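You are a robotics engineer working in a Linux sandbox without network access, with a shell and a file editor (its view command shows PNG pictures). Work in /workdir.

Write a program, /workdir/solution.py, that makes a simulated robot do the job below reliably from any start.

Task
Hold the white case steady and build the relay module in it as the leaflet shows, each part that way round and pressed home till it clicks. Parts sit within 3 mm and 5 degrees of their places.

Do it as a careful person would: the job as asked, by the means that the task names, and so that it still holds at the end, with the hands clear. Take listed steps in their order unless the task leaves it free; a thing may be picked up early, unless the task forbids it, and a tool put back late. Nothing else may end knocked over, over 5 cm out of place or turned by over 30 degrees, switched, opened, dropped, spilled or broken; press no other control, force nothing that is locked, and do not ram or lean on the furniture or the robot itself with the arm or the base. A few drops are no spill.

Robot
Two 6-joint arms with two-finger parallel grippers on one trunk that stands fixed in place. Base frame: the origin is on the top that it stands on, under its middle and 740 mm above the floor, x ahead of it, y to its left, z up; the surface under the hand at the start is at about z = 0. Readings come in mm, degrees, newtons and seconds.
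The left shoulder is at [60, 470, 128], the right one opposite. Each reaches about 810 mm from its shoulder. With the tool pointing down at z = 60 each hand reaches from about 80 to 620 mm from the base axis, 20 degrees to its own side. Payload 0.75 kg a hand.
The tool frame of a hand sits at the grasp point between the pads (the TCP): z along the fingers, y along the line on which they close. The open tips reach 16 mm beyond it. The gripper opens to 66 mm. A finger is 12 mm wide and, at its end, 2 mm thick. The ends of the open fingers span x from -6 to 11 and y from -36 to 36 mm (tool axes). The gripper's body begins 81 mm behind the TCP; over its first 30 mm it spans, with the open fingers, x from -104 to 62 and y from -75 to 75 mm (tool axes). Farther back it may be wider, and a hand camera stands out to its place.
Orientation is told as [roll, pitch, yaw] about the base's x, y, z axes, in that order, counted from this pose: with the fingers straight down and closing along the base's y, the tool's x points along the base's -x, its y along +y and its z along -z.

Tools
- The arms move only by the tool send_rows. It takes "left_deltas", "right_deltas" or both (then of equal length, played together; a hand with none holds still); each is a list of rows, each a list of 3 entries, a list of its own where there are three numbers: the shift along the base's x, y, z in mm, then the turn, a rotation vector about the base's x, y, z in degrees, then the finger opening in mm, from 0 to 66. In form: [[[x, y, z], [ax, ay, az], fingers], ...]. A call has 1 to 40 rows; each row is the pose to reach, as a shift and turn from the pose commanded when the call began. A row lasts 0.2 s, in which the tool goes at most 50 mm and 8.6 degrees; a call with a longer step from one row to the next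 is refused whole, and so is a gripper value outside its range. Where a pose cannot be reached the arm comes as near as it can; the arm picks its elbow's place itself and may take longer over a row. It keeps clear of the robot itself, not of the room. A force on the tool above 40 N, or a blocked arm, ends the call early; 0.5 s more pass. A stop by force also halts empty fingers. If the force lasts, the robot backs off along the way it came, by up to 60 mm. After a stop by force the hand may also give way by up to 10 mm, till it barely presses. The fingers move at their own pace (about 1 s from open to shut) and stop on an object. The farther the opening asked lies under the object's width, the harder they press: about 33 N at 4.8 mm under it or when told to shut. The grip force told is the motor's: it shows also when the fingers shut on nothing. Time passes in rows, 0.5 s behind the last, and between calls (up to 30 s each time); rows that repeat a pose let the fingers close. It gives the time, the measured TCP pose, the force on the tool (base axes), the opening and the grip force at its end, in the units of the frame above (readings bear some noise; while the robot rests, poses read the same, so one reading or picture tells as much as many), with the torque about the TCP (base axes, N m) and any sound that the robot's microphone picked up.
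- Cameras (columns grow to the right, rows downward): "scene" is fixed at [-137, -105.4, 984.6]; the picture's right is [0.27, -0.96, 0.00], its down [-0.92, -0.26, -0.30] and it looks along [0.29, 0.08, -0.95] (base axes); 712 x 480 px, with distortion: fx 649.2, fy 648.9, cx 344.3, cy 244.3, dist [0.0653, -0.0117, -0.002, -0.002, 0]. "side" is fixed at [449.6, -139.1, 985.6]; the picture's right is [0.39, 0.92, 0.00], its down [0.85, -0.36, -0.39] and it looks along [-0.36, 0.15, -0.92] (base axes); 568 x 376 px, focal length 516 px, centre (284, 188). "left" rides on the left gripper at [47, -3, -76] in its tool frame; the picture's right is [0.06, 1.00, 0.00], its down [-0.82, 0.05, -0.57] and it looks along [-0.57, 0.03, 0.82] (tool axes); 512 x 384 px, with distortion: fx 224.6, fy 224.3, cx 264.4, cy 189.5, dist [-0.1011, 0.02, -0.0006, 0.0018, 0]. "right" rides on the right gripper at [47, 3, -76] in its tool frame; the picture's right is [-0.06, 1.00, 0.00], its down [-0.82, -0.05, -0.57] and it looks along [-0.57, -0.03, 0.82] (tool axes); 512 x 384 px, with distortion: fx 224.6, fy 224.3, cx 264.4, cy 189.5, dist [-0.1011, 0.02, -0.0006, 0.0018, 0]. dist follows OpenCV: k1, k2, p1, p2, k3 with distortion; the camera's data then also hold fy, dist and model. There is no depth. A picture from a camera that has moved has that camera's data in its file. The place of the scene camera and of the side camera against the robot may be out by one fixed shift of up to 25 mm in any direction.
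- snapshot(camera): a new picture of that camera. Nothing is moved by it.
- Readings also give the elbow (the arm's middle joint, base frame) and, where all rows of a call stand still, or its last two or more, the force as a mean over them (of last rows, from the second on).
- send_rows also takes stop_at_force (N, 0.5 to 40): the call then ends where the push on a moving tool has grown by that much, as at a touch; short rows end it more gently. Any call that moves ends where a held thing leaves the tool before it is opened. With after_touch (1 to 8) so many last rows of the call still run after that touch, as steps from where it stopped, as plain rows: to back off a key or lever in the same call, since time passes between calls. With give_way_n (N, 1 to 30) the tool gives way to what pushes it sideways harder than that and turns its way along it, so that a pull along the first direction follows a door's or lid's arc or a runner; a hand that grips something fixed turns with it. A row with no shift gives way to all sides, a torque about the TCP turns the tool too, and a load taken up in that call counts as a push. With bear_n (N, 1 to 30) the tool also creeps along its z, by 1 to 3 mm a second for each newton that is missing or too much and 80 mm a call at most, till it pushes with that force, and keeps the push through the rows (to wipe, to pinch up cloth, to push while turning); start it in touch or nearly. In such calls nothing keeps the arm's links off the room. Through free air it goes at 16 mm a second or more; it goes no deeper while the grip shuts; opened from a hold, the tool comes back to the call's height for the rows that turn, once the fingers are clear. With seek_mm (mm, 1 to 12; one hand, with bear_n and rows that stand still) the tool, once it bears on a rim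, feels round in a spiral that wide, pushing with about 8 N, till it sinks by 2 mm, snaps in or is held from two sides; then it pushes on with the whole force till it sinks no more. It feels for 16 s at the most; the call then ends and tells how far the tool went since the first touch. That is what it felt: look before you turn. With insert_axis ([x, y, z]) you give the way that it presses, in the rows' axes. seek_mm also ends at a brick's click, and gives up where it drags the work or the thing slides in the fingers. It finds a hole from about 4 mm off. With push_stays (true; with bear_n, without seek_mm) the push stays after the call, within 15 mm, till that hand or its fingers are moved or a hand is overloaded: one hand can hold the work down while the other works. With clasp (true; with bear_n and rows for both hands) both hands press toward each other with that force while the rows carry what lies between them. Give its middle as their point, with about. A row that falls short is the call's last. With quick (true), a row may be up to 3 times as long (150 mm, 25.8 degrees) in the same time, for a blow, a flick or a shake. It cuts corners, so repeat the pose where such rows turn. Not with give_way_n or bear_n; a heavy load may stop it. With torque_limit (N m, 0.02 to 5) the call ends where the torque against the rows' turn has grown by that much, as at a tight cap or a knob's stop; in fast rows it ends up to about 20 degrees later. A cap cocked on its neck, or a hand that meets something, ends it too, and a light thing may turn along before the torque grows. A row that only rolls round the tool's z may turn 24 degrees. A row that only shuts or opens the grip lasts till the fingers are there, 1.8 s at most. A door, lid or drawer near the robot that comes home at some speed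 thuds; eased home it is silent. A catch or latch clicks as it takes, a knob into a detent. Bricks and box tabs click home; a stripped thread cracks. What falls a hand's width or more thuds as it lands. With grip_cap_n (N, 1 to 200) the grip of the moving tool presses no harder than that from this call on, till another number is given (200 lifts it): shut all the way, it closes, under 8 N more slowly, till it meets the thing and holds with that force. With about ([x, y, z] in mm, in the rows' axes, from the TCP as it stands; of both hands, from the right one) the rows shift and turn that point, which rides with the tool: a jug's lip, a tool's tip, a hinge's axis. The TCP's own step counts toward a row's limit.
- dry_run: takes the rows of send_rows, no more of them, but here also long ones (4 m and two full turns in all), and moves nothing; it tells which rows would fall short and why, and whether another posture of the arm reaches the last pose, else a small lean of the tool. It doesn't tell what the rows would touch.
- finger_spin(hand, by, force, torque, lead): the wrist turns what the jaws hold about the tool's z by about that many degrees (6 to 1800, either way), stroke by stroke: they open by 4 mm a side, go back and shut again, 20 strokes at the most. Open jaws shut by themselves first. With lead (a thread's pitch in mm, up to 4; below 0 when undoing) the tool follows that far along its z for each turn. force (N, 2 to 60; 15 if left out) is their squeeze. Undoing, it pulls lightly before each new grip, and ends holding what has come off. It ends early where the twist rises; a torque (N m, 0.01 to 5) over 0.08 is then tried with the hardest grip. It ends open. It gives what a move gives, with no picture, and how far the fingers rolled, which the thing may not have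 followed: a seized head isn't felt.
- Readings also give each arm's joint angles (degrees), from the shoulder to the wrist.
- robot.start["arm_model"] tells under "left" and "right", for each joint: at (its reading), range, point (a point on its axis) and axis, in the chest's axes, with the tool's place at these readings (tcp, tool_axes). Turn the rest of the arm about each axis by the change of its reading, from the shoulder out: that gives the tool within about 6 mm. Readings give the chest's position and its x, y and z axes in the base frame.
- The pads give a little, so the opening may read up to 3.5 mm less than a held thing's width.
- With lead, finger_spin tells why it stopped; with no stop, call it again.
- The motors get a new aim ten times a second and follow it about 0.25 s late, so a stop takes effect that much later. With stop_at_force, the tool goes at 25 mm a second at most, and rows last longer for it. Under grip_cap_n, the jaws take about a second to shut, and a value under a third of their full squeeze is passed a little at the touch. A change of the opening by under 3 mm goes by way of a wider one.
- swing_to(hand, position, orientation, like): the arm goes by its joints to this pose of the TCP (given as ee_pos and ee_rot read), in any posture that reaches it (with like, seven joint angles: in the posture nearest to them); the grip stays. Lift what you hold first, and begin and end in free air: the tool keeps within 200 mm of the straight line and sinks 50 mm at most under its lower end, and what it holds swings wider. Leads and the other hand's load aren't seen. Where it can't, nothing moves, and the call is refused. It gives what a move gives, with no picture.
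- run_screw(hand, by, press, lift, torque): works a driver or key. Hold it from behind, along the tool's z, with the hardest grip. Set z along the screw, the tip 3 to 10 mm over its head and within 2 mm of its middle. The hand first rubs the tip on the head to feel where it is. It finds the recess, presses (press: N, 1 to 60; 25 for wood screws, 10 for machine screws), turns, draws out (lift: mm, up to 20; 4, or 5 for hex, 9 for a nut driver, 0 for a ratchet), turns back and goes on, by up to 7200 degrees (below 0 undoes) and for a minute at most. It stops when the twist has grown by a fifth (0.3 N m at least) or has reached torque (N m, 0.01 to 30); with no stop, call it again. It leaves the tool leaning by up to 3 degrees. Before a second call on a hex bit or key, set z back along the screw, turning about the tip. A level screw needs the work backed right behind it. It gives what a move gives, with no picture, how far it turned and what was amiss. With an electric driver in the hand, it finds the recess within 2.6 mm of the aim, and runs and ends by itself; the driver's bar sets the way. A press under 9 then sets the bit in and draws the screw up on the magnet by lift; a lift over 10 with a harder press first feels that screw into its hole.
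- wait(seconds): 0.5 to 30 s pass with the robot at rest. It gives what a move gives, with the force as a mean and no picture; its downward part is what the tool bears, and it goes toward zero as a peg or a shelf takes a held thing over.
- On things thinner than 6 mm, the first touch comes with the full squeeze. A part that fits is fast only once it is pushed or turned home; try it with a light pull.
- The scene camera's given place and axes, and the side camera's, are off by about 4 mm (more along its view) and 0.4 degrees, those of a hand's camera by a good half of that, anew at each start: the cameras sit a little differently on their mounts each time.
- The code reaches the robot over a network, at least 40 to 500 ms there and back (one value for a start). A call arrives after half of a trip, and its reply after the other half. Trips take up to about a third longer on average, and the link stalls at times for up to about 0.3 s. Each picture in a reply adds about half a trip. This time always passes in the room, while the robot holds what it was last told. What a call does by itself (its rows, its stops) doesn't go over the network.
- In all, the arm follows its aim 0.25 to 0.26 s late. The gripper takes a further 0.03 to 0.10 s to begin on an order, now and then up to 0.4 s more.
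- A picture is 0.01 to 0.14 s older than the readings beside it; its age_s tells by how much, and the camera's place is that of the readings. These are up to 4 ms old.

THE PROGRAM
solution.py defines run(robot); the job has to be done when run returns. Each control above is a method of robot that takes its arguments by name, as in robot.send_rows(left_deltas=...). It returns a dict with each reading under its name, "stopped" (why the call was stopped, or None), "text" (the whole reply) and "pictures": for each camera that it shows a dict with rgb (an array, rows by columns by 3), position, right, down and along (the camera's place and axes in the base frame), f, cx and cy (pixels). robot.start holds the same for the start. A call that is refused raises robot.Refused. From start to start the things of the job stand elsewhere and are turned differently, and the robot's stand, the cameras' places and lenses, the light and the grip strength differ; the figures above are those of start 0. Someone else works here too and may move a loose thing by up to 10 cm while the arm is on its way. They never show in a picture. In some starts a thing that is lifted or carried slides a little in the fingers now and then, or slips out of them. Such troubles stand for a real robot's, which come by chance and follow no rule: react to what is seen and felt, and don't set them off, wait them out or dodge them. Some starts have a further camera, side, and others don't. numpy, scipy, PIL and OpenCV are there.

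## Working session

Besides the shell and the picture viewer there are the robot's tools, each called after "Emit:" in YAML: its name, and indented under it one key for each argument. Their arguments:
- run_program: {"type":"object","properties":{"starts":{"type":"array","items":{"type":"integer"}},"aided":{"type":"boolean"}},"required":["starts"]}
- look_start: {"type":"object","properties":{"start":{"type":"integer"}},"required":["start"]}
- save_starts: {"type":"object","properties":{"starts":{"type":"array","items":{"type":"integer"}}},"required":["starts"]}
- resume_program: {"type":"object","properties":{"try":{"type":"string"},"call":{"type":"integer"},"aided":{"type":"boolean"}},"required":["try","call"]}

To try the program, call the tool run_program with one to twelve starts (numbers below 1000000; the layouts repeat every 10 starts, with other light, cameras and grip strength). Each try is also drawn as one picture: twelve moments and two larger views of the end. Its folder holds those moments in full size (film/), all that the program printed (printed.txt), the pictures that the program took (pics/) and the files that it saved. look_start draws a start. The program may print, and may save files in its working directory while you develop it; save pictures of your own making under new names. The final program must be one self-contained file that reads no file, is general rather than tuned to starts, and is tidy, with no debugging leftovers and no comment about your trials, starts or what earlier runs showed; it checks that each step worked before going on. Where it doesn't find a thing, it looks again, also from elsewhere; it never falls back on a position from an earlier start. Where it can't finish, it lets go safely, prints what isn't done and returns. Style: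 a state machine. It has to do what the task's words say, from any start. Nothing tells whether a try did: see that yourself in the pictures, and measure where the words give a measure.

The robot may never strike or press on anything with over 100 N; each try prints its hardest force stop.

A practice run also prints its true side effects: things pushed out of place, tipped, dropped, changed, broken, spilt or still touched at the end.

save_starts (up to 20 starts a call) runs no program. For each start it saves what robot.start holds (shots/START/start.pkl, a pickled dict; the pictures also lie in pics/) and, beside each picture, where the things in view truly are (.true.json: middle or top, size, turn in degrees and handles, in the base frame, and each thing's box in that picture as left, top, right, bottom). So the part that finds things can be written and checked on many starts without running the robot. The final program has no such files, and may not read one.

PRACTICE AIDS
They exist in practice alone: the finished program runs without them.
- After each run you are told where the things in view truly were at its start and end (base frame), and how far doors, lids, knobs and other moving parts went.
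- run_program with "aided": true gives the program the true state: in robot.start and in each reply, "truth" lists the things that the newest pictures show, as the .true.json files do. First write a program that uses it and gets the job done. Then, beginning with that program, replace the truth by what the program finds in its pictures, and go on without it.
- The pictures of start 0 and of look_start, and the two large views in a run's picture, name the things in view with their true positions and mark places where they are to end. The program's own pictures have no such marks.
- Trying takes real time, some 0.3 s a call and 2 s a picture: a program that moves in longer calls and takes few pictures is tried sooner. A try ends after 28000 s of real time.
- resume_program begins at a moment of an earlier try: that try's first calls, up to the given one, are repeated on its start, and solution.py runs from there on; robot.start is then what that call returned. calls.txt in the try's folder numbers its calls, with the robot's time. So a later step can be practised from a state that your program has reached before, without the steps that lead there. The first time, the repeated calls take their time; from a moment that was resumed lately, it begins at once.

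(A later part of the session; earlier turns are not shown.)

```bash
cd /workdir; cat src/k_job.py; cat dev/e11.py dev/exp_head.py dev/mkexp.sh
```

```text
# ----------------------------------------------------------------------------
# The job, as a state machine.
# ----------------------------------------------------------------------------

State = Enum('State', 'SURVEY FIND CHOOSE MAKE_ROOM RELAY SET_DOWN HOLD PICK BRACE ALIGN PRESS RELEASE RECOVER FINISH END')
TRIES_A_STEP = 10


class Job(Worker):
    """Each state is a method that does its work, checks it, and returns the next state."""

    def __init__(self, robot):
        super().__init__(robot)
        self.state, self.step, self.plan, self.target = State.SURVEY, STEPS[0], Plan(), None
        self.done, self.pressed_again = {}, []
        self.tries = self.misfits = self.rearranged = self.clicks_before = 0
        self.trouble = None

    def run(self):
        while self.state is not State.END:
            try:
                self.state = getattr(self, 'on_' + self.state.name.lower())()
            except Trouble as trouble:
                print(f'{self.state.name}: {trouble}')
                self.tries, self.trouble = self.tries + 1, trouble
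                self.state = State.END if self.tries > TRIES_A_STEP + 4 else State.RECOVER
        undone = [step.name for step in STEPS if step.name not in self.done]
        undone += ['a part that came loose again'] * self.is_any_loose()
        print('Not done: ' + ', '.join(undone) if undone else 'The module is built.')

    @property
    def part(self):
        return self.plan.take.thing

    def has_clicked(self):
        return self.link.clicks > self.clicks_before

    def is_any_loose(self):
        return self.link.clicks - self.link.pops < len(self.done)

    def next_step(self):
        """The leaflet's next step; but where a latch has let go, an earlier one to press home again."""
        done = [step for step in STEPS if step.name in self.done]
        if self.is_any_loose() and not any(map(self.load, self.arms.values())):
            stack = [step for step in done[::-1] if not step.is_sideways]
            open_to_press = stack[:1] + ([step for step in done[::-1] if step.is_sideways] if 'hood' in self.done else stack)
            for step in open_to_press:
                if step.name not in self.pressed_again:
                    return step
        return next((step for step in STEPS if step.name not in self.done), None)

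    def parts_for(self, step):
        """The parts that would do for a step."""
        part = self.done.get(step.name) or self.load(self.arms[step.hand]) or self.things.get(step.name)
        return [part] if part else [plug for plug in self.plugs if not plug.host]

    def clear_hands(self):
        for arm in sorted(self.arms.values(), key=lambda arm: arm is self.holder):
            if arm is self.holder:
                self.free_case()
            self.rest(arm)

    def on_survey(self):
        for arm in self.arms.values():
            self.rest(arm)
            self.calibrate(arm)
        self.find_leaflet(self.overviews())
        return State.FIND

    def on_find(self):
        """Finds whatever has no known place."""
        self.clear_hands()
        views = self.overviews()
        for kind in dict.fromkeys(thing.kind for thing in self.lost()):
            self.find([thing for thing in self.lost() if thing.kind == kind], views)
        board, rails = self.things['board'], self.things['rails']
        if rails.place is None:
            rails.put(None, above(board.pose(), -board.floor))
        return State.CHOOSE

    def on_choose(self):
        if self.tries > TRIES_A_STEP:
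            return State.FINISH
        if self.lost():
            return State.FIND
        step = self.step = self.next_step()
        if step is None:
            return State.FINISH
        if self.berth is None:
            self.berth = self.case.pose().copy()
        parts = self.parts_for(step)
        self.plan = self.best_plan(step, parts)
        if any(self.load(arm) and (arm.hand != step.hand or self.misfits > 2 or self.plan.score < ENOUGH / 3)
               for arm in self.arms.values()):
            return State.SET_DOWN
        if self.plan.score < ENOUGH and self.rearranged < 3 and not isinstance(parts[0].host, Arm):
            self.rearranged += 1
            room = self.room_for([step])
            if room < ENOUGH:
                alike = [other for other in STEPS if other.kind == step.kind and other.name not in self.done]
                self.target = self.roomier_place(alike or [step]) or self.roomier_place([step])
                if self.target:
                    return State.MAKE_ROOM
            if not parts[0].host and room > 2 * self.plan.score:
                self.target = self.handier_place(step, parts[0], self.plan.score)
                if self.target:
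                    return State.RELAY
        if not self.plan.take:
            raise Trouble(f'there is no room to put the {step.name} in')
        return State.HOLD

    def on_make_room(self):
        place, hold = self.target
        self.clear_hands()
        self.hold_case(hold)
        self.slide_case(place)
        return State.CHOOSE

    def on_relay(self):
        place, take = self.target
        self.clear_hands()
        self.pick(take)
        self.lay(take.thing, place)
        return State.CHOOSE

    def on_set_down(self):
        """Lays a part that is badly held on the table, to take it afresh."""
        self.clear_hands()
        for part in filter(None, map(self.load, self.arms.values())):
            self.lay(part, self.spare_place(part))
        self.misfits = 0
        return State.CHOOSE

    def on_hold(self):
        if self.plan.hold is not self.hold:
            self.clear_hands()
            if not self.step.is_sideways:
                self.hold_case(self.plan.hold)
        return State.PICK

    def on_pick(self):
        step, part = self.step, self.part
        self.clicks_before = self.link.clicks
        if step.name in self.done:
            self.pressed_again.append(step.name)
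            if step.is_sideways:
                self.brace_case(step, self.plan.hold)
            self.grasp(self.plan.take)
            part.put(self.arms[step.hand], inverse(self.arms[step.hand].pose) @ part.pose(self.arms[step.hand]))
            return State.PRESS
        if not isinstance(part.host, Arm):
            if step.hides_case:
                self.preview(step, self.plan.take.grasp)
            self.pick(self.plan.take)
        return State.BRACE if step.is_sideways else State.ALIGN

    def on_brace(self):
        self.rest(self.part.host)
        self.brace_case(self.step, self.plan.hold)
        return State.ALIGN

    def on_align(self):
        self.line_up(self.step, self.part)
        return State.PRESS

    def on_press(self):
        step, part = self.step, self.part
        (self.press_sideways if step.is_sideways else self.press_down)(step, part, self.has_clicked)
        self.keep_in_sight(step, part)
        if not (self.has_clicked() or step.name in self.done) or self.offset(step, part)[0] > 4.5:
            self.misfits += 1
            raise Trouble(f'the {part.name} did not click home')
        return State.RELEASE

    def on_release(self):
        step, part, arm = self.step, self.part, self.part.host
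        part.put(self.case, step.home)
        self.done[step.name] = part
        self.tries = self.misfits = self.rearranged = 0
        if not self.is_any_loose():
            self.pressed_again = []
        self.let_go(arm, GRIPS[step.kind])
        self.check_seat(arm, step, part)
        return State.CHOOSE

    def on_recover(self):
        """Takes stock after a trouble: what is still held, and what has to be looked for."""
        self.link.call('wait', seconds=1)
        for arm in self.arms.values():
            part = self.load(arm)
            if part and arm.gap < GRIPS[part.kind].width / 2:
                part.fall()
            elif part and self.done.get(self.step.name) is part:
                return State.RELEASE
        for arm in self.arms.values():
            if arm is not self.holder:
                self.retreat(arm, self.step)
        if self.hold and (self.hold.grip is BRACE or not self.hold.grip.is_met_by(self.holder.gap)):
            self.clear_hands()
        if isinstance(self.trouble, Missing):
            thing = self.trouble.thing
            (thing.root() if self.tries % 2 or thing.host is self.case else thing).astray = True
        if self.case.astray and not self.done:
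            self.berth = None
        return State.CHOOSE

    def on_finish(self):
        if any(map(self.load, self.arms.values())):
            return State.SET_DOWN
        self.clear_hands()
        return State.END


def run(robot):
    Job(robot).run()
STEPS=STEPS[:1]+STEPS[10:]
PIN=np.array([0,0,22.])
Planner.holds=lambda self,step:self.ear_holds(OTHER[step.hand],self.case.pose())
def both(job,tag):
    L,R=job.arms['left'],job.arms['right'];o=[]
    for a in(R,):
        f=job.case.pose(a)
        o.append(f'{a.hand} #{len(REC.log)} case {f[:3,3]} {yaw_of(f):.1f} tilt {tilt_of(f):.1f}')
    print('>'+tag,' | '.join(o),'L',L.pose[:3,3],f'{yaw_of(L.pose@FINGERS_DOWN):.1f}',L.gap,L.force,'R',R.force,'gap %.1f'%job.offset(job.step,job.part)[0],*job.offset(job.step,job.part)[1:],job.link.clicks,job.link.pops)
def on_hold(self):
    if self.plan.hold is not self.hold:
        self.clear_hands();self.hold_case(self.plan.hold)
    return State.PICK
def on_brace(self):
    holder=self.holder;self.stand=holder.joints
    holder.aim_at(holder.aim_to_bear(self.stand,PIN,(holder.pose@PAD)[:3,3]),speed=5,rest=2,free=False)
    print('>pinned',holder.joints-self.stand,holder.force,'elbow',reachable('right',self.aligned(self.step,self.part,0))[2].round())
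    return State.ALIGN
def press_sideways(self,step,part,has_clicked):
    arm,holder=part.host,self.holder;axis=self.push_axis(step);pad=(holder.pose@PAD)[:3,3];both(self,'start');first=self.case.pose(arm)
    arm.slide(self.aligned(step,part,5.0),speed=3,free=False)
    for force in (2,3.5,5,6.5,8,10):
        self.keep_in_sight(step,part);both(self,f'before F{force}')
        gap,across,turned=self.offset(step,part)
        if has_clicked() or norm(across)>4 or norm(step_between(first,self.case.pose(arm)))>12:break
        push=force*axis;lever=part.pose()[:3,3]-pad;lever=lever*min(1,280/norm(np.cross(lever,push)))*[1,1,0]
        bear=holder.aim_to_bear(self.stand+0,PIN,pad)
        aim=tcp_at(holder.hand,self.stand-holder.offsets+holder.droop-holder.bend(self.stand,PIN,pad)-holder.bend(self.stand,push,pad+lever))
        self.link.ramp({arm:arm.aim_to_push(self.aligned(step,part,max(gap-2,0)),push+1.0*DOWN),holder:aim})
    self.link.ramp({arm:arm.aim_for(arm.pose),holder:holder.aim_to_bear(holder.joints,PIN*0,pad)})
    self.keep_in_sight(step,part);both(self,'relaxed')
Worker.press_sideways=press_sideways
def best_plan(self,step,parts):
    takes=[take for part in parts for take in self.takes(step,part)]
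    if self.hold and self.hold.hand!=step.hand:
        plan=paired(takes,[self.hold])
        if plan.score>0.6*self.hold.score:return plan
    return paired(takes,self.holds(step)) if takes else Plan()
Planner.best_plan=best_plan
Job.on_hold=on_hold;Job.on_brace=on_brace;_wrap('on_hold');_wrap('on_brace')
TRIES_A_STEP=2
import pickle,time,json,glob,traceback,io,os
np.set_printoptions(precision=1,suppress=True,linewidth=200)
class Rec:
    def __init__(s,r):s.r=r;s.start=r.start;s.log=[];s.Refused=r.Refused;s.notes=[];s.base=0;s.t0=time.time()
    def __getattr__(s,n):
        def f(**k):
            r=getattr(s.r,n)(**k);s.log.append((n,k,r))
            if s.said() not in([],['taken']):print('  !',len(s.log),s.said())
            return r
        return f
    def said(s):return [x[:260] for x in s.log[-1][2]['text'].split('\n') if not x.startswith(('left_','right_','t:','chest','left j','right j','stops so','hardest'))]
    def save(s):
        for n,k,r in s.log:
            for p in r.get('pictures',{}).values():p['rgb']=cv2.imencode('.png',p['rgb'])[1]
        pickle.dump((s.start,s.log),open('log.pkl','wb'));pickle.dump(s.notes,open('notes.pkl','wb'))
def truth_pose(t):return upright(t['centre'][0],t['centre'][1],t['foot_top_z'][0],t['yaw'])
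REC=None
def _named():
    N={('shape',k):v for k,v in SHAPES.items()};N.update({('step',s.name):s for s in STEPS});N.update({('grip',k):v for k,v in GRIPS.items()});N['brace',0]=BRACE
    N.update({('state',s.name):s for s in State});N.update({('class',k):v for k,v in globals().items() if isinstance(v,type) and v.__module__==Shape.__module__});N['robot',0]=REC;return N
class Pk(pickle.Pickler):
    def persistent_id(s,o):return s.ids.get(id(o))
class Unpk(pickle.Unpickler):
    def persistent_load(s,p):return _named()[tuple(p.split('|')) if p[-1]!='0' or p.startswith('step') else (p.split('|')[0],0)]
def checkpoint(job,tag):
    n=len(REC.log)+REC.base;keep=job.link.reply,job.trouble;job.link.reply=None
    if job.trouble:job.trouble=(type(job.trouble).__name__,getattr(job.trouble,'thing',None))
    p=Pk(open(f'ck_{n}.pkl','wb'),4);p.ids={id(v):f'{k[0]}|{k[1]}' for k,v in _named().items()}
    if not os.path.exists(f'ck_{n}.done'):p.dump(job)
    job.link.reply,job.trouble=keep;print('CK',n,f'({len(REC.log)})',tag,f'{time.time()-REC.t0:.0f}s')
def restore(run,n):
    job=Unpk(open(glob.glob(f'/workdir/runs/{run}*/ck_{n}.pkl')[0],'rb')).load();REC.base=n;job.link.reply=REC.start
    if job.trouble:k,t=job.trouble;job.trouble=globals()[k](t or 'earlier')
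    for k,v in vars(Job(REC)).items():vars(job).setdefault(k,v)
    if isinstance(job.done,list):
        job.done={n:next(t for t in job.things.values() if t.host is job.case and np.allclose(t.place,s.home)) for n,s in zip(job.done,STEPS)};job.step=STEPS[min(len(job.done),13)]
    for t in job.things.values():vars(t).setdefault('astray',False);vars(t).setdefault('floor',12. if t.kind=='board' else 0.)
    return job
_measure=Bench.measure
def measure(job,view,thing,level,guess=None):
    g=thing.pose(view.eye.arm) if guess is None else guess
    f=_measure(job,view,thing,level,guess);e=f.edges
    if VERBOSE>(guess is not None):print('   see',len(REC.log),thing.name,f'sup {f.support:.2f} n {f.count}',to_twist(inverse(g@shift(*thing.shape.middle))@f.seen@shift(*thing.shape.middle)).round(1),f'tilt {tilt_of(f.seen):.1f} z {f.seen[2,3]:.1f}')
    call=max([i for i,x in enumerate(REC.log) if x[0]=='snapshot' and x[1]['camera']==view.eye.source],default=-1)
    if e is not None:REC.notes.append(dict(call=call,name=thing.name,kind=thing.kind,pose=f.pose,guess=inverse(view.pose)@g,held=isinstance(thing.host,Arm),cam=view.given,mount=view.eye.arm and view.eye.arm.mount,given_mount=view.eye.arm and view.eye.arm.given_mount,support=f.support,a=view.project(apply(f.pose,e.points-e.halves*.5)).astype('f2'),b=view.project(apply(f.pose,e.points+e.halves*.5)).astype('f2'),w=e.weight.astype('f2')))
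    return f
Bench.measure=measure
_rate=Bench.rate
def rate(job,view,thing,guess):
    f=_rate(job,view,thing,guess)
    if VERBOSE:print(f'   rate {len(REC.log)} {view.eye.source} {thing.name} q {f.quality:.2f} sup {f.support:.2f} at',f.seen[:3,3].round(0),f'{yaw_of(f.seen):.0f} tilt {tilt_of(f.seen):.1f}')
    return f
Bench.rate=rate
_offset=Worker.offset
def offset(job,step,part):
    o=_offset(job,step,part)
    if VERBOSE:print(f'  offset {len(REC.log)} {o[0]:.1f}',o[1],o[2])
    return o
Worker.offset=offset
def desc(G):
    return f"y{yaw_of(G@FINGERS_DOWN):.0f}p{np.degrees(np.arcsin(G[:3,2]@(turn(z=yaw_of(G@FINGERS_DOWN))[:3,0])))*-1:.0f}" if G is not None else '-'
def _wrap(name):
    f=getattr(Job,name)
    def g(job):
        if name!='on_survey':checkpoint(job,name[3:].upper()+' '+(job.step.name if job.step else ''))
        if STOP(job):return State.END
        out=f(job)
        if name=='on_choose' and job.plan.take:P=job.plan;print(f'  plan {P.score:.0f} take {P.take.score:.0f} {P.take.thing.name} {desc(P.take.grasp)} hold {P.hold.score:.0f} {desc(P.hold.grasp)} x {P.hold.grasp[0,3]:.0f}')
        if name in('on_find','on_finish','on_make_room'):report(job)
        return out
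    setattr(Job,name,g)
for _n in [n for n in vars(Job) if n.startswith('on_')]:_wrap(_n)
STOP=lambda job:False
VERBOSE=1
def from_truth(job,T):
    n=0
    for t in T:
        k=t['name'].split()[-1]
        if k in('case','board','hood','leaflet'):job.things[k].place=truth_pose(t)
        if k=='display':job.tray.place=truth_pose(t)@shift(-67,30,-5)
        if k=='plug':job.plugs[n].place=truth_pose(t);n+=1
    job.things['rails'].place=job.things['board'].place@shift(z=-12)
def report(job):
    print(' chart',job.chart.errors[:12],job.chart.errors[24:],[(t.name,*[round(float(x)) for x in(*t.place[:2,3],yaw_of(t.place))]) for t in job.known() if t.host is None and t.kind!='rails'])
class Tee:
    def __init__(s):s.f=open('trace.txt','w');s.o=sys.stdout
    def write(s,x):
        s.f.write(x);s.f.flush();s.line=getattr(s,'line','')+x
        if s.line.endswith('\n'):
            if not s.line.startswith((' ','CK')) or 'pop' in s.line or 'stopped' in s.line:s.o.write(s.line)
            s.line=''
    def flush(s):pass
def main(r):Job(r).run()
def run(robot):
    global REC
    REC=r=Rec(robot);sys.stdout=Tee()
    try:main(r)
    except Exception:print(traceback.format_exc(limit=-4).replace('\n','\n.'))
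    finally:print(f'real {time.time()-r.t0:.0f}s cpu {time.process_time():.0f}s');sys.stdout=sys.stdout.o;r.save()
cd /workdir; (echo "import sys"; cat src/a_geom.py src/b_solid.py dev/dims.py; echo "D.update($(cat dev/dims.json))"; cat dev/models.py dev/c_models.py src/[d-z]_*.py dev/exp_head.py "$@") > ${OUT:-solution.py}
```

```bash
cd /workdir; cat src/d_view.py src/d_wsearch.py src/b_solid.py
```

```text
# ----------------------------------------------------------------------------
# Seeing: fitting a model's edges to a picture gives its pose in the camera.
# ----------------------------------------------------------------------------


class View:
    """One picture with its lens. All model poses in it are in the camera's frame."""

    def __init__(self, picture):
        self.rgb = np.asarray(picture['rgb'], np.float32)
        self.smooth = cv2.GaussianBlur(self.rgb, (0, 0), 0.7)
        self.size = np.array(self.rgb.shape[1::-1])
        self.focal = np.array([picture['f'], picture.get('fy', picture['f'])])
        self.centre = np.array([picture['cx'], picture['cy']]) - PIXEL_ORIGIN
        self.dist = np.array(picture.get('dist', np.zeros(5)), float)
        axes = np.array([picture['right'], picture['down'], picture['along']], float).T
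        self.given = shift(*picture['position'])
        self.given[:3, :3] = Rotation.from_matrix(axes).as_matrix()
        self.eye, self.fingers, self.colours = None, [], None

    @property
    def pose(self):
        return self.eye.pose() if self.eye else self.given

    def project(self, points):
        depth = np.maximum(points[..., 2], 1.0)
        x, y = points[..., 0] / depth, points[..., 1] / depth
        k1, k2, p1, p2, k3 = self.dist[:5]
        r2 = np.minimum(x * x + y * y, 4.0)
        gain = 1 + r2 * (k1 + r2 * (k2 + r2 * k3))
        u = x * gain + 2 * p1 * x * y + p2 * (r2 + 2 * x * x)
        v = y * gain + 2 * p2 * x * y + p1 * (r2 + 2 * y * y)
        return np.stack([u, v], axis=-1) * self.focal + self.centre

    def inside(self, pixels, margin=2):
        return ((pixels > margin) & (pixels < self.size - 1 - margin)).all(axis=-1)

    def sample(self, pixels):
        flat = pixels.reshape(len(pixels), -1, 2).astype(np.float32)
        found = cv2.remap(self.smooth, flat[..., 0], flat[..., 1], cv2.INTER_LINEAR,
                          borderMode=cv2.BORDER_REPLICATE)
        return found.reshape(*pixels.shape[:-1], 3)


def unit(vectors):
    return vectors / np.maximum(np.linalg.norm(vectors, axis=-1, keepdims=True), 1e-9)


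class Edges:
    """The lengths of edge that a group of bodies should show, and the contrast across each."""

    def __init__(self, view, group, pose, others, up):
        bodies = [(shape, pose @ place) for shape, place in group] + list(others)
        points = np.concatenate([apply(place, shape.points) for shape, place in group])
        halves = np.concatenate([shape.halves @ place[:3, :3].T for shape, place in group])
        seen, half = apply(pose, points), halves @ pose[:3, :3].T
        span = view.project(seen + half) - view.project(seen - half)
        keep = np.flatnonzero(view.inside(view.project(seen), 4) & (seen[:, 2] > 20)
                              & (np.linalg.norm(span, axis=1) > 1.5))
        distance = np.linalg.norm(seen[keep], axis=1)
        keep = keep[cast(bodies + view.fingers, np.zeros(3), unit(seen[keep]))[0] > distance - 0.6]
        rays, across = unit(seen[keep]), unit(np.cross(seen[keep], half[keep]))
        rays = np.r_[rays + across * 1.3 / view.focal[0], rays - across * 1.3 / view.focal[0]]
        depth, colour, normal = cast(bodies + view.fingers, np.zeros(3), rays)
        level = np.where(normal.any(axis=1), np.abs(normal @ up), 1.0)
        shade = np.log(PALETTE[colour] * (SIDE_SHADE + (1 - SIDE_SHADE) * level)[:, None] + 15)
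        n = len(keep)
        contrast = shade[:n] - shade[n:]
        same = colour[:n] == colour[n:]
        height = (rays * normal).sum(axis=1) * np.minimum(depth, 1e4)
        flat = same & ((normal[:n] * normal[n:]).sum(axis=1) > 0.9) & (np.abs(height[:n] - height[n:]) < 2)
        own = NAMES.index('finger') in group[0][0].colours
        at_finger = (colour[:n] == NAMES.index('finger')) | (colour[n:] == NAMES.index('finger'))
        good = ~flat & (~same if own else ~at_finger)
        self.index = keep[good]
        self.points, self.halves = points[self.index], halves[self.index]
        self.across = across[good] @ pose[:3, :3]
        shiny = colour == NAMES.index('silver')
        self.contrast, self.same = contrast[good], (same | shiny[:n] | shiny[n:])[good]
        self.length = np.linalg.norm(span[self.index], axis=1)

    def measure(self, view, pose, reach):
        """Samples the picture across each length: how much each offset looks like that edge."""
        seen, half = apply(pose, self.points), self.halves @ pose[:3, :3].T
        self.pixels = view.project(seen)
        span = (view.project(seen + half) - view.project(seen - half)) / 2
        self.normals = unit(span)[:, ::-1] * [1, -1]
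        towards = view.project(seen + 0.1 * self.across @ pose[:3, :3].T) - self.pixels
        self.normals *= np.sign((towards * self.normals).sum(axis=1))[:, None]
        offsets, taps = np.arange(-reach - 2, reach + 3), np.linspace(-0.75, 0.75, 5)
        grid = (self.pixels[:, None, None] + self.normals[:, None, None] * offsets[:, None, None]
                + span[:, None, None] * taps[:, None])
        profile = view.sample(grid).mean(axis=2)
        rise = profile[:, 2:] - profile[:, :-2]
        relative = rise / ((profile[:, 2:] + profile[:, :-2]) / 2 + 25)
        brightness = self.contrast.mean(axis=1)
        hue = self.contrast - brightness[:, None]
        sure = np.where(self.same, 0.0, np.clip(np.abs(brightness) / 0.5, 0, 1))
        light = relative.mean(axis=2) * np.where(brightness < 0, -1, 1)[:, None]
        wrong_way = np.where(self.same, 0.7, 0.6 - 1.1 * sure)[:, None]
        tint = (relative * unit(hue)[:, None]).sum(axis=2)
        tinted = np.clip(np.linalg.norm(hue, axis=1) / 0.3, 0, 1)[:, None]
        response = (np.where(light > 0, light, -light * wrong_way) * (1 - 0.6 * tinted * (1 - sure[:, None]))
                    + 1.5 * tinted * tint)
        peak = (response[:, 1:-1] > response[:, :-2]) & (response[:, 1:-1] >= response[:, 2:])
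        self.strength = np.clip((response[:, 1:-1] - 0.02) / 0.12, 0, 1)
        self.strength *= view.inside(grid[:, 2:-2, 2], 1)
        rival = cv2.dilate(response.astype(np.float32), np.ones((1, 9), np.uint8))[:, 1:-1]
        self.peaks = self.strength * peak * np.clip(response[:, 1:-1] / np.maximum(rival, 1e-6), 0, 1)
        steep = np.linalg.norm(rise, axis=2)
        self.spots = offsets[2:-2] + summit(response)
        near = np.abs(summit(steep, 1.5))
        self.spots = np.where(near < 1.3, offsets[2:-2] + summit(steep, 1.5), self.spots)
        self.reach = reach

    def offsets(self, view, pose):
        return ((view.project(apply(pose, self.points)) - self.pixels) * self.normals).sum(axis=1)

    def slopes(self, view, pose, pivot):
        """Change of each offset with a twist of the group about a frame of its own."""
        base = self.offsets(view, pose)
        nudged = [pose @ pivot @ from_twist(0.01 * axis) @ inverse(pivot) for axis in np.eye(6)]
        return base, np.stack([self.offsets(view, p) - base for p in nudged], axis=1) / 0.01

    def match(self, offsets, blur):
        """For each length, the residual to the edges found near it, and a weight."""
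        gaps = self.spots - offsets[:, None]
        odds = self.peaks * np.exp(-0.5 * (gaps / blur) ** 2)
        total = odds.sum(axis=1)
        return (odds * gaps).sum(axis=1) / (total + 1e-9), total / (total + 0.25)


def summit(values, limit=0.5):
    """Sub-sample place of the top of a parabola through each three neighbours."""
    bend = 2 * values[:, 1:-1] - values[:, :-2] - values[:, 2:]
    place = 0.5 * (values[:, 2:] - values[:, :-2]) / np.maximum(bend, 1e-6)
    return np.where(bend > 0, np.clip(place, -limit, limit), limit)


class Fit:
    def __init__(self, pose, support=0.0, count=0, spread=None, edges=None):
        self.pose, self.support, self.count, self.edges = pose, support, count, edges
        self.spread = np.full(6, np.inf) if spread is None else spread


def fit(view, group, guess, doubt, others=(), pivot=None, up=None, reach=10):
    """Refines the pose of a rigid group of bodies in the camera's frame.

    doubt: how far off the guess may be (mm and degrees, in the pivot's axes).
    """
    pivot = shift(*group[0][0].middle) if pivot is None else pivot
    up = guess[:3, 2] if up is None else up
    doubt, twist = np.array(doubt, float), np.zeros(6)

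    def posed(values):
        return guess @ pivot @ from_twist(values) @ inverse(pivot)

    rounds = ((reach, (2.5, 1.8, 1.4)), (5, (1.4, 1.1, 0.9)), (3, (0.9, 0.8, 0.8)))
    for number, (span, blurs) in enumerate(rounds):
        if number < 2:
            edges = Edges(view, group, posed(twist), others, up)
            if len(edges.points) < 8:
                return Fit(guess)
            worth = np.clip(edges.length / 8, 0.3, 1) * np.where(edges.same, 0.5, 1)
        edges.measure(view, posed(twist), span)
        if number == 0 and reach > 4:
            twist = best_start(edges, edges.slopes(view, guess, pivot)[1], doubt, worth)
        for blur in blurs:
            offsets, slopes = edges.slopes(view, posed(twist), pivot)
            residual, weight = edges.match(offsets, blur)
            weighted = slopes.T * (weight * worth / EDGE_NOISE ** 2)
            information = weighted @ slopes + np.diag(doubt ** -2.0)
            twist = twist + np.linalg.solve(information, weighted @ residual - twist / doubt ** 2)
    edges.residual, edges.weight = edges.match(edges.offsets(view, posed(twist)), 0.8)
    support = float((edges.weight * worth).sum() / worth.sum() / 0.8)
    spread = np.sqrt(np.diag(np.linalg.inv(information)))
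    return Fit(posed(twist), support, len(worth), spread, edges)


def best_start(edges, slopes, doubt, worth):
    """The twist that lays most edges on the picture's, by sampling ever nearer the best ones."""
    random = np.random.default_rng(0)
    rows = np.arange(len(worth))[:, None]
    field = np.pad(edges.peaks, ((0, 0), (1, 1))).astype(np.float32)
    best, scale = np.zeros((1, 6)), 1.0
    for count, width in ((2500, 1.6), (900, 1.3), (500, 1.0)):
        trials = np.r_[best, best[random.integers(len(best), size=count)]
                       + random.normal(size=(count, 6)) * doubt * scale]
        soft = np.minimum(cv2.GaussianBlur(field, (9, 1), width) * 2.5 * width, 1) * worth[:, None]
        soft[:, [0, -1]] = 0
        columns = np.clip(np.rint(slopes @ trials.T).astype(int) + edges.reach + 1, 0, field.shape[1] - 1)
        score = soft[rows, columns].sum(axis=0) / worth.sum() - 0.004 * ((trials / doubt) ** 2).sum(axis=1)
        best, scale = trials[np.argsort(-score)[:12]], scale * 0.35
    return best[0]


PIXEL_ORIGIN = 0.0
EDGE_NOISE = 1.0
# ----------------------------------------------------------------------------
# Searching: a model's colours are tried all over the table.
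# ----------------------------------------------------------------------------

FAMILIES = (('table',), ('white', 'fins', 'hood', 'silver', 'label', 'screen'), ('socket', 'tray', 'black'),
            ('pcb', 'header', 'plug'), ('band', 'blue'), ('key', 'red'), ('orange',), ('yellow',))
FAMILY = np.array([next((k for k, names in enumerate(FAMILIES) if name in names), -1) for name in NAMES])


def soft(value, limit, width):
    return 0.5 + 0.5 * np.tanh((value - limit) / width)


class Colours:
    """How much each pixel of a view looks like each family of colours."""

    def __init__(self, view, covers, balls):
        self.view = view
        logs = np.log(cv2.GaussianBlur(view.rgb, (0, 0), 0.8) + 8)
        red, green = logs[..., 0] - logs[..., 2], logs[..., 1] - logs[..., 2]
        table = (red > -0.7) & (red < -0.14) & (green > -0.33) & (green < -0.02) & (logs[..., 2] > 4.4)
        if table.mean() > 0.02:
            logs += np.log(PALETTE[0] + 8) - np.median(logs[table], axis=0)
        light = logs.mean(axis=2) - np.log(PALETTE[0] + 8).mean()
        warmth, verdure = logs[..., 0] - logs[..., 2], logs[..., 1] - logs[..., ::2].mean(axis=2)
        warm, blue = soft(warmth, 0.3, 0.15), soft(-warmth, 0.68, 0.14)
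        green = soft(verdure, 0.2, 0.07) * (1 - warm)
        plain = (1 - warm) * (1 - blue) * (1 - green)
        dark, lit, cool = soft(-light, 0.45, 0.15), soft(light, -0.9, 0.15), soft(-warmth, 0.235, 0.05)
        yellow, red = soft(verdure / np.maximum(warmth, 0.3), 0.26, 0.08), soft(-verdure, 0.09, 0.06)
        bluish = soft(-warmth, 0.235 + 0.25 * np.clip(light, -0.4, 0), 0.05)
        self.maps = np.stack([plain * lit * bluish, plain * lit * (1 - cool), plain * dark, green, blue,
                              warm * red, warm * (1 - red) * (1 - yellow), warm * yellow], axis=2)
        self.maps[..., 5] = cv2.dilate(self.maps[..., 5], np.ones((5, 5), np.uint8))
        glare = cv2.dilate(soft(view.smooth.min(axis=2), 240, 8), np.ones((5, 5), np.uint8))
        self.maps = np.maximum(self.maps, 0.5 * glare[..., None])
        self.maps[self.covered(view.fingers + covers, balls)] = -1

    def covered(self, bodies, balls):
        view = self.view
        columns, rows = np.meshgrid(*[np.arange(2, side, 4.0) for side in view.size])
        pixels = (np.c_[columns.ravel(), rows.ravel()] - view.centre) / view.focal
        flat = cv2.undistortPoints(pixels[:, None], np.eye(3), view.dist)[:, 0]
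        hit = np.isfinite(cast(bodies, np.zeros(3), unit(np.c_[flat, np.ones(len(flat))]))[0])
        hit = cv2.dilate(hit.reshape(rows.shape).astype(np.uint8), np.ones((3, 3), np.uint8))
        hidden = cv2.resize(hit, tuple(view.size), interpolation=cv2.INTER_NEAREST)
        for centre, ball in zip(apply(inverse(view.pose), balls[:, :3]), balls):
            if centre[2] > max(60, 0.6 * norm(centre[:2])):
                radius = int((ball[3] + 8) * view.focal[0] / centre[2])
                cv2.circle(hidden, tuple(int(value) for value in view.project(centre)), radius, 1, -1)
        hidden = hidden > 0
        hidden[[0, -1]] = hidden[:, [0, -1]] = True
        return hidden

    def scores(self, pattern, pose, shifts=np.zeros((1, 3)), doubt=0.07):
        """How well a pattern matches, for each shift of a pose in the camera's frame; doubt counts for what is hidden."""
        points, family, parts, shares = pattern
        spots = self.view.project(apply(pose, points) + shifts[:, None])
        spots = np.clip(spots + 0.5, 0, self.view.size - 1).astype(np.int32)
        values = self.maps[spots[..., 1], spots[..., 0], family]
        in_sight = (values >= 0).astype(np.float32) @ parts
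        matches, weights = np.maximum(values, 0) @ parts / (in_sight + 1e-6), in_sight * shares
        share = weights.sum(axis=1)
        return np.exp(((np.log(matches + 0.04) * weights).sum(axis=1) - 0.07 - (doubt - 0.07) * (1 - share)) / (share + 0.06))


def pattern_of(group, eye, floor, count):
    """Points of a group, and of the table round its foot, as seen from eye.

    They fall into parts by colour and by side, and every part has to match.
    """
    outline = np.concatenate([apply(place, shape.points) for shape, place in group])
    feet = eye[:2] + (outline[:, :2] - eye[:2]) * (eye[2] - floor) / np.maximum(eye[2] - outline[:, 2:], 60)
    low, high = np.maximum(feet.min(axis=0), -240), np.minimum(feet.max(axis=0), 240)
    spacing = np.sqrt(np.prod(np.maximum(high - low, 10)) / (8 * count))
    rim = int(np.clip(9 / spacing, 2, 9))
    xs, ys = np.meshgrid(*[np.arange(a - rim * spacing, b + rim * spacing, spacing) for a, b in zip(low, high)])
    ground = np.c_[xs.ravel(), ys.ravel(), np.full(xs.size, floor)]
    rays = unit(ground - eye)
    depth, colour, _ = cast(group, eye, rays)
    hit = np.isfinite(depth)
    points = np.where(hit[:, None], eye + rays * np.minimum(depth, 1e5)[:, None], ground)
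    near = cv2.dilate(hit.reshape(xs.shape).astype(np.uint8), np.ones((2 * rim + 1,) * 2, np.uint8)).ravel() > 0
    near &= cKDTree(outline[outline[:, 2] < floor + 16]).query(points)[0] < np.where(hit, 80, 45)
    family, part = FAMILY[colour], 4 * FAMILY[colour]
    near &= family >= 0
    for large in np.flatnonzero(np.bincount(family[near], minlength=1) > 0.15 * near.sum()):
        own = points[near & (family == large), :2]
        x, y = ((points[:, :2] - own.mean(axis=0)) / (own.std(axis=0) + 1)).T
        part += (family == large) * (2 * (x > y) + (x > -y))
    kinds = np.unique(part[near])
    members = [np.flatnonzero(near & (part == kind)) for kind in kinds]
    roots = np.sqrt(np.bincount(family[near]))
    shares = np.maximum(roots / roots.sum(), np.minimum(0.05 * roots, 0.13))[kinds // 4] / np.bincount(kinds // 4)[kinds // 4]
    shares /= shares.sum()
    random = np.random.default_rng(2)
    picks = [random.permutation(chosen)[:int(np.ceil(count * share))] for chosen, share in zip(members, shares)]
    parts = np.repeat(np.eye(len(picks), dtype=np.float32), [len(chosen) for chosen in picks], axis=0)
    picks = np.concatenate(picks)
    return points[picks], family[picks], parts / parts.sum(axis=0), shares


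def grid_of(middle, reach, spacing):
    ticks = [np.arange(-(side // spacing), side // spacing + 1) * spacing for side in np.broadcast_to(reach, 2)]
    return np.array([[middle[0] + x, middle[1] + y, 0] for x in ticks[0] for y in ticks[1]])


def candidates(colours, group, base, middle, reach, yaws, count):
    """Likely poses of a group that lies like base, anywhere within reach of the middle."""
    view, camera, eye = colours.view, inverse(colours.view.pose), colours.view.pose[:3, 3]
    size = norm(group[0][0].high[:2] - group[0][0].low[:2])
    spacing = np.clip(size / 14, 4, 12)
    group = [(shape, base @ place) for shape, place in group]

    def seen_at(spot, yaw, points):
        return pattern_of(group, apply(inverse(upright(*spot, yaw)), eye), 0, points)

    def swept(pattern, spots, yaw):
        return colours.scores(pattern, camera @ turn(z=yaw), spots @ camera[:3, :3].T, 0.6 if size < 80 else 0.07)

    spots = grid_of(middle, reach, spacing)
    spots = spots[view.inside(view.project(apply(camera, spots)), -60)]
    if not len(spots):
        return []
    scores = np.array([swept(seen_at(spots.mean(axis=0), yaw, 80), spots, yaw) for yaw in yaws])
    found = []
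    for _ in range(count):
        row, column = np.unravel_index(scores.argmax(), scores.shape)
        spot, yaw = spots[column], yaws[row]
        scores[:, np.linalg.norm(spots - spot, axis=1) < max(size / 3, 18)] = 0
        for fineness in (2, 5):
            pattern, near = seen_at(spot, yaw, 240), grid_of(spot, 4.1 * spacing / fineness, spacing / fineness)
            turns = yaw + np.arange(-3, 4) * 8 / fineness
            local = np.array([swept(pattern, near, turned) for turned in turns])
            row, column = np.unravel_index(local.argmax(), local.shape)
            spot, yaw = near[column], turns[row]
        found.append((float(local.max()), upright(*spot, yaw) @ base))
    return sorted(found, key=lambda pair: -pair[0])
# ----------------------------------------------------------------------------
# Solid models: convex pieces with a colour each, which rays can be cast at.
# ----------------------------------------------------------------------------

COLOURS = {
    'table': (122, 154, 178), 'white': (228, 228, 226), 'key': (222, 70, 56),
    'pcb': (44, 106, 62), 'header': (74, 160, 80), 'socket': (60, 58, 62),
    'hole': (30, 30, 32), 'fins': (215, 215, 220), 'hood': (184, 186, 192),
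    'band': (44, 96, 186), 'ink': (55, 55, 58), 'tray': (62, 61, 66),
    'orange': (226, 122, 38), 'blue': (44, 86, 180), 'silver': (175, 176, 182),
    'red': (170, 40, 36), 'yellow': (216, 184, 40), 'label': (225, 225, 228),
    'gold': (200, 160, 70), 'black': (48, 47, 52), 'screen': (150, 178, 145),
    'plug': (74, 165, 84), 'screw': (150, 150, 150), 'finger': (30, 31, 33),
}
NAMES = list(COLOURS)
PALETTE = np.array([COLOURS[name] for name in NAMES], np.float32)
SIDE_SHADE = 0.62
MAX_PLANES = 12


def prism(outline, z0, z1, colour):
    """A convex, counter-clockwise outline raised from z0 to z1."""
    outline = np.array(outline, float)
    after = np.roll(outline, -1, axis=0)
    normals = (after - outline)[:, ::-1] * [1, -1]
    normals /= np.linalg.norm(normals, axis=1, keepdims=True)
    planes = [[0, 0, 1, z1], [0, 0, -1, -z0]]
    planes += [[n[0], n[1], 0, n @ p] for n, p in zip(normals, outline)]
    edges = [[[*p, z1], [*q, z1]] for p, q in zip(outline, after)]
    if z1 - z0 > 0.5:
        edges += [[[*p, z0], [*q, z0]] for p, q in zip(outline, after)]
        edges += [[[*p, z0], [*p, z1]] for p in outline]
    return np.array(planes, float), np.array(edges, float), colour


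def box(x0, x1, y0, y1, z0, z1, colour):
    (x0, x1), (y0, y1) = sorted((x0, x1)), sorted((y0, y1))
    return prism([(x0, y0), (x1, y0), (x1, y1), (x0, y1)], z0, z1, colour)


def patch(x0, x1, y0, y1, z, colour):
    return box(x0, x1, y0, y1, z, z + 0.05, colour)


def dot(x, y, radius, z, colour):
    angles = np.radians(np.arange(8) * 45 + 22.5)
    return prism(np.c_[x + radius * np.cos(angles), y + radius * np.sin(angles)], z, z + 0.05, colour)


def loft(first, second, colour):
    """The convex body between two rings of as many corners."""
    first, second = np.array(first, float), np.array(second, float)
    planes = np.unique((ConvexHull(np.r_[first, second]).equations * [1, 1, 1, -1]).round(5), axis=0)
    edges = np.stack([np.r_[first, second, first],
                      np.r_[np.roll(first, 1, axis=0), np.roll(second, 1, axis=0), second]], axis=1)
    return planes, edges, colour


class Shape:
    """Convex pieces, with their edges cut into short lengths."""

    def __init__(self, pieces, spacing=5.0):
        self.planes = np.zeros((len(pieces), MAX_PLANES, 4), np.float32)
        self.planes[:, :, 3] = 1
        for k, (planes, _, _) in enumerate(pieces):
            self.planes[k, :len(planes)] = planes
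        self.colours = np.array([NAMES.index(colour) for _, _, colour in pieces])
        self.edges = np.concatenate([edges for _, edges, _ in pieces])
        spans = self.edges[:, 1] - self.edges[:, 0]
        counts = np.maximum(1, np.round(np.linalg.norm(spans, axis=1) / spacing)).astype(int)
        self.edge_of = np.repeat(np.arange(len(counts)), counts)
        self.along = np.concatenate([(np.arange(n) + 0.5) / n for n in counts])
        self.points = self.edges[self.edge_of, 0] + spans[self.edge_of] * self.along[:, None]
        self.halves = (spans / counts[:, None] / 2)[self.edge_of]
        corners = self.edges.reshape(-1, 3)
        self.low, self.high = corners.min(axis=0), corners.max(axis=0)
        self.middle = (self.low + self.high) / 2


def cast(bodies, origin, rays):
    """First hits of rays on (shape, pose) pairs: depth, colour number and normal."""
    depth = np.full(len(rays), np.inf, np.float32)
    colour = np.full(len(rays), NAMES.index('table'))
    normal = np.zeros((len(rays), 3), np.float32)
    for shape, pose in bodies:
        start = apply(inverse(pose), origin).astype(np.float32)
        local = (rays @ pose[:3, :3]).astype(np.float32) + np.float32(1e-9)
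        low, high = (shape.low - 0.1 - start) / local, (shape.high + 0.1 - start) / local
        near = np.flatnonzero(np.minimum(low, high).max(axis=1) < np.maximum(low, high).min(axis=1))
        if not len(near):
            continue
        planes = shape.planes.transpose(1, 0, 2)
        slope = planes[:, :, :3] @ local[near].T + np.float32(1e-12)
        reach = (planes[:, :, 3] - planes[:, :, :3] @ start)[:, :, None] / slope
        entries = np.where(slope < 0, reach, -np.inf)
        enter, leave = entries.max(axis=0), np.where(slope > 0, reach, np.inf).min(axis=0)
        enter = np.where((enter < leave) & (enter > 0), enter, np.inf)
        piece, index = enter.argmin(axis=0), np.arange(len(near))
        closer = enter[piece, index] < depth[near]
        piece, index = piece[closer], index[closer]
        face = entries[:, piece, index].argmax(axis=0)
        depth[near[index]] = enter[piece, index]
        colour[near[index]] = shape.colours[piece]
        normal[near[index]] = shape.planes[piece, face, :3] @ pose[:3, :3].T
    return depth, colour, normal
```

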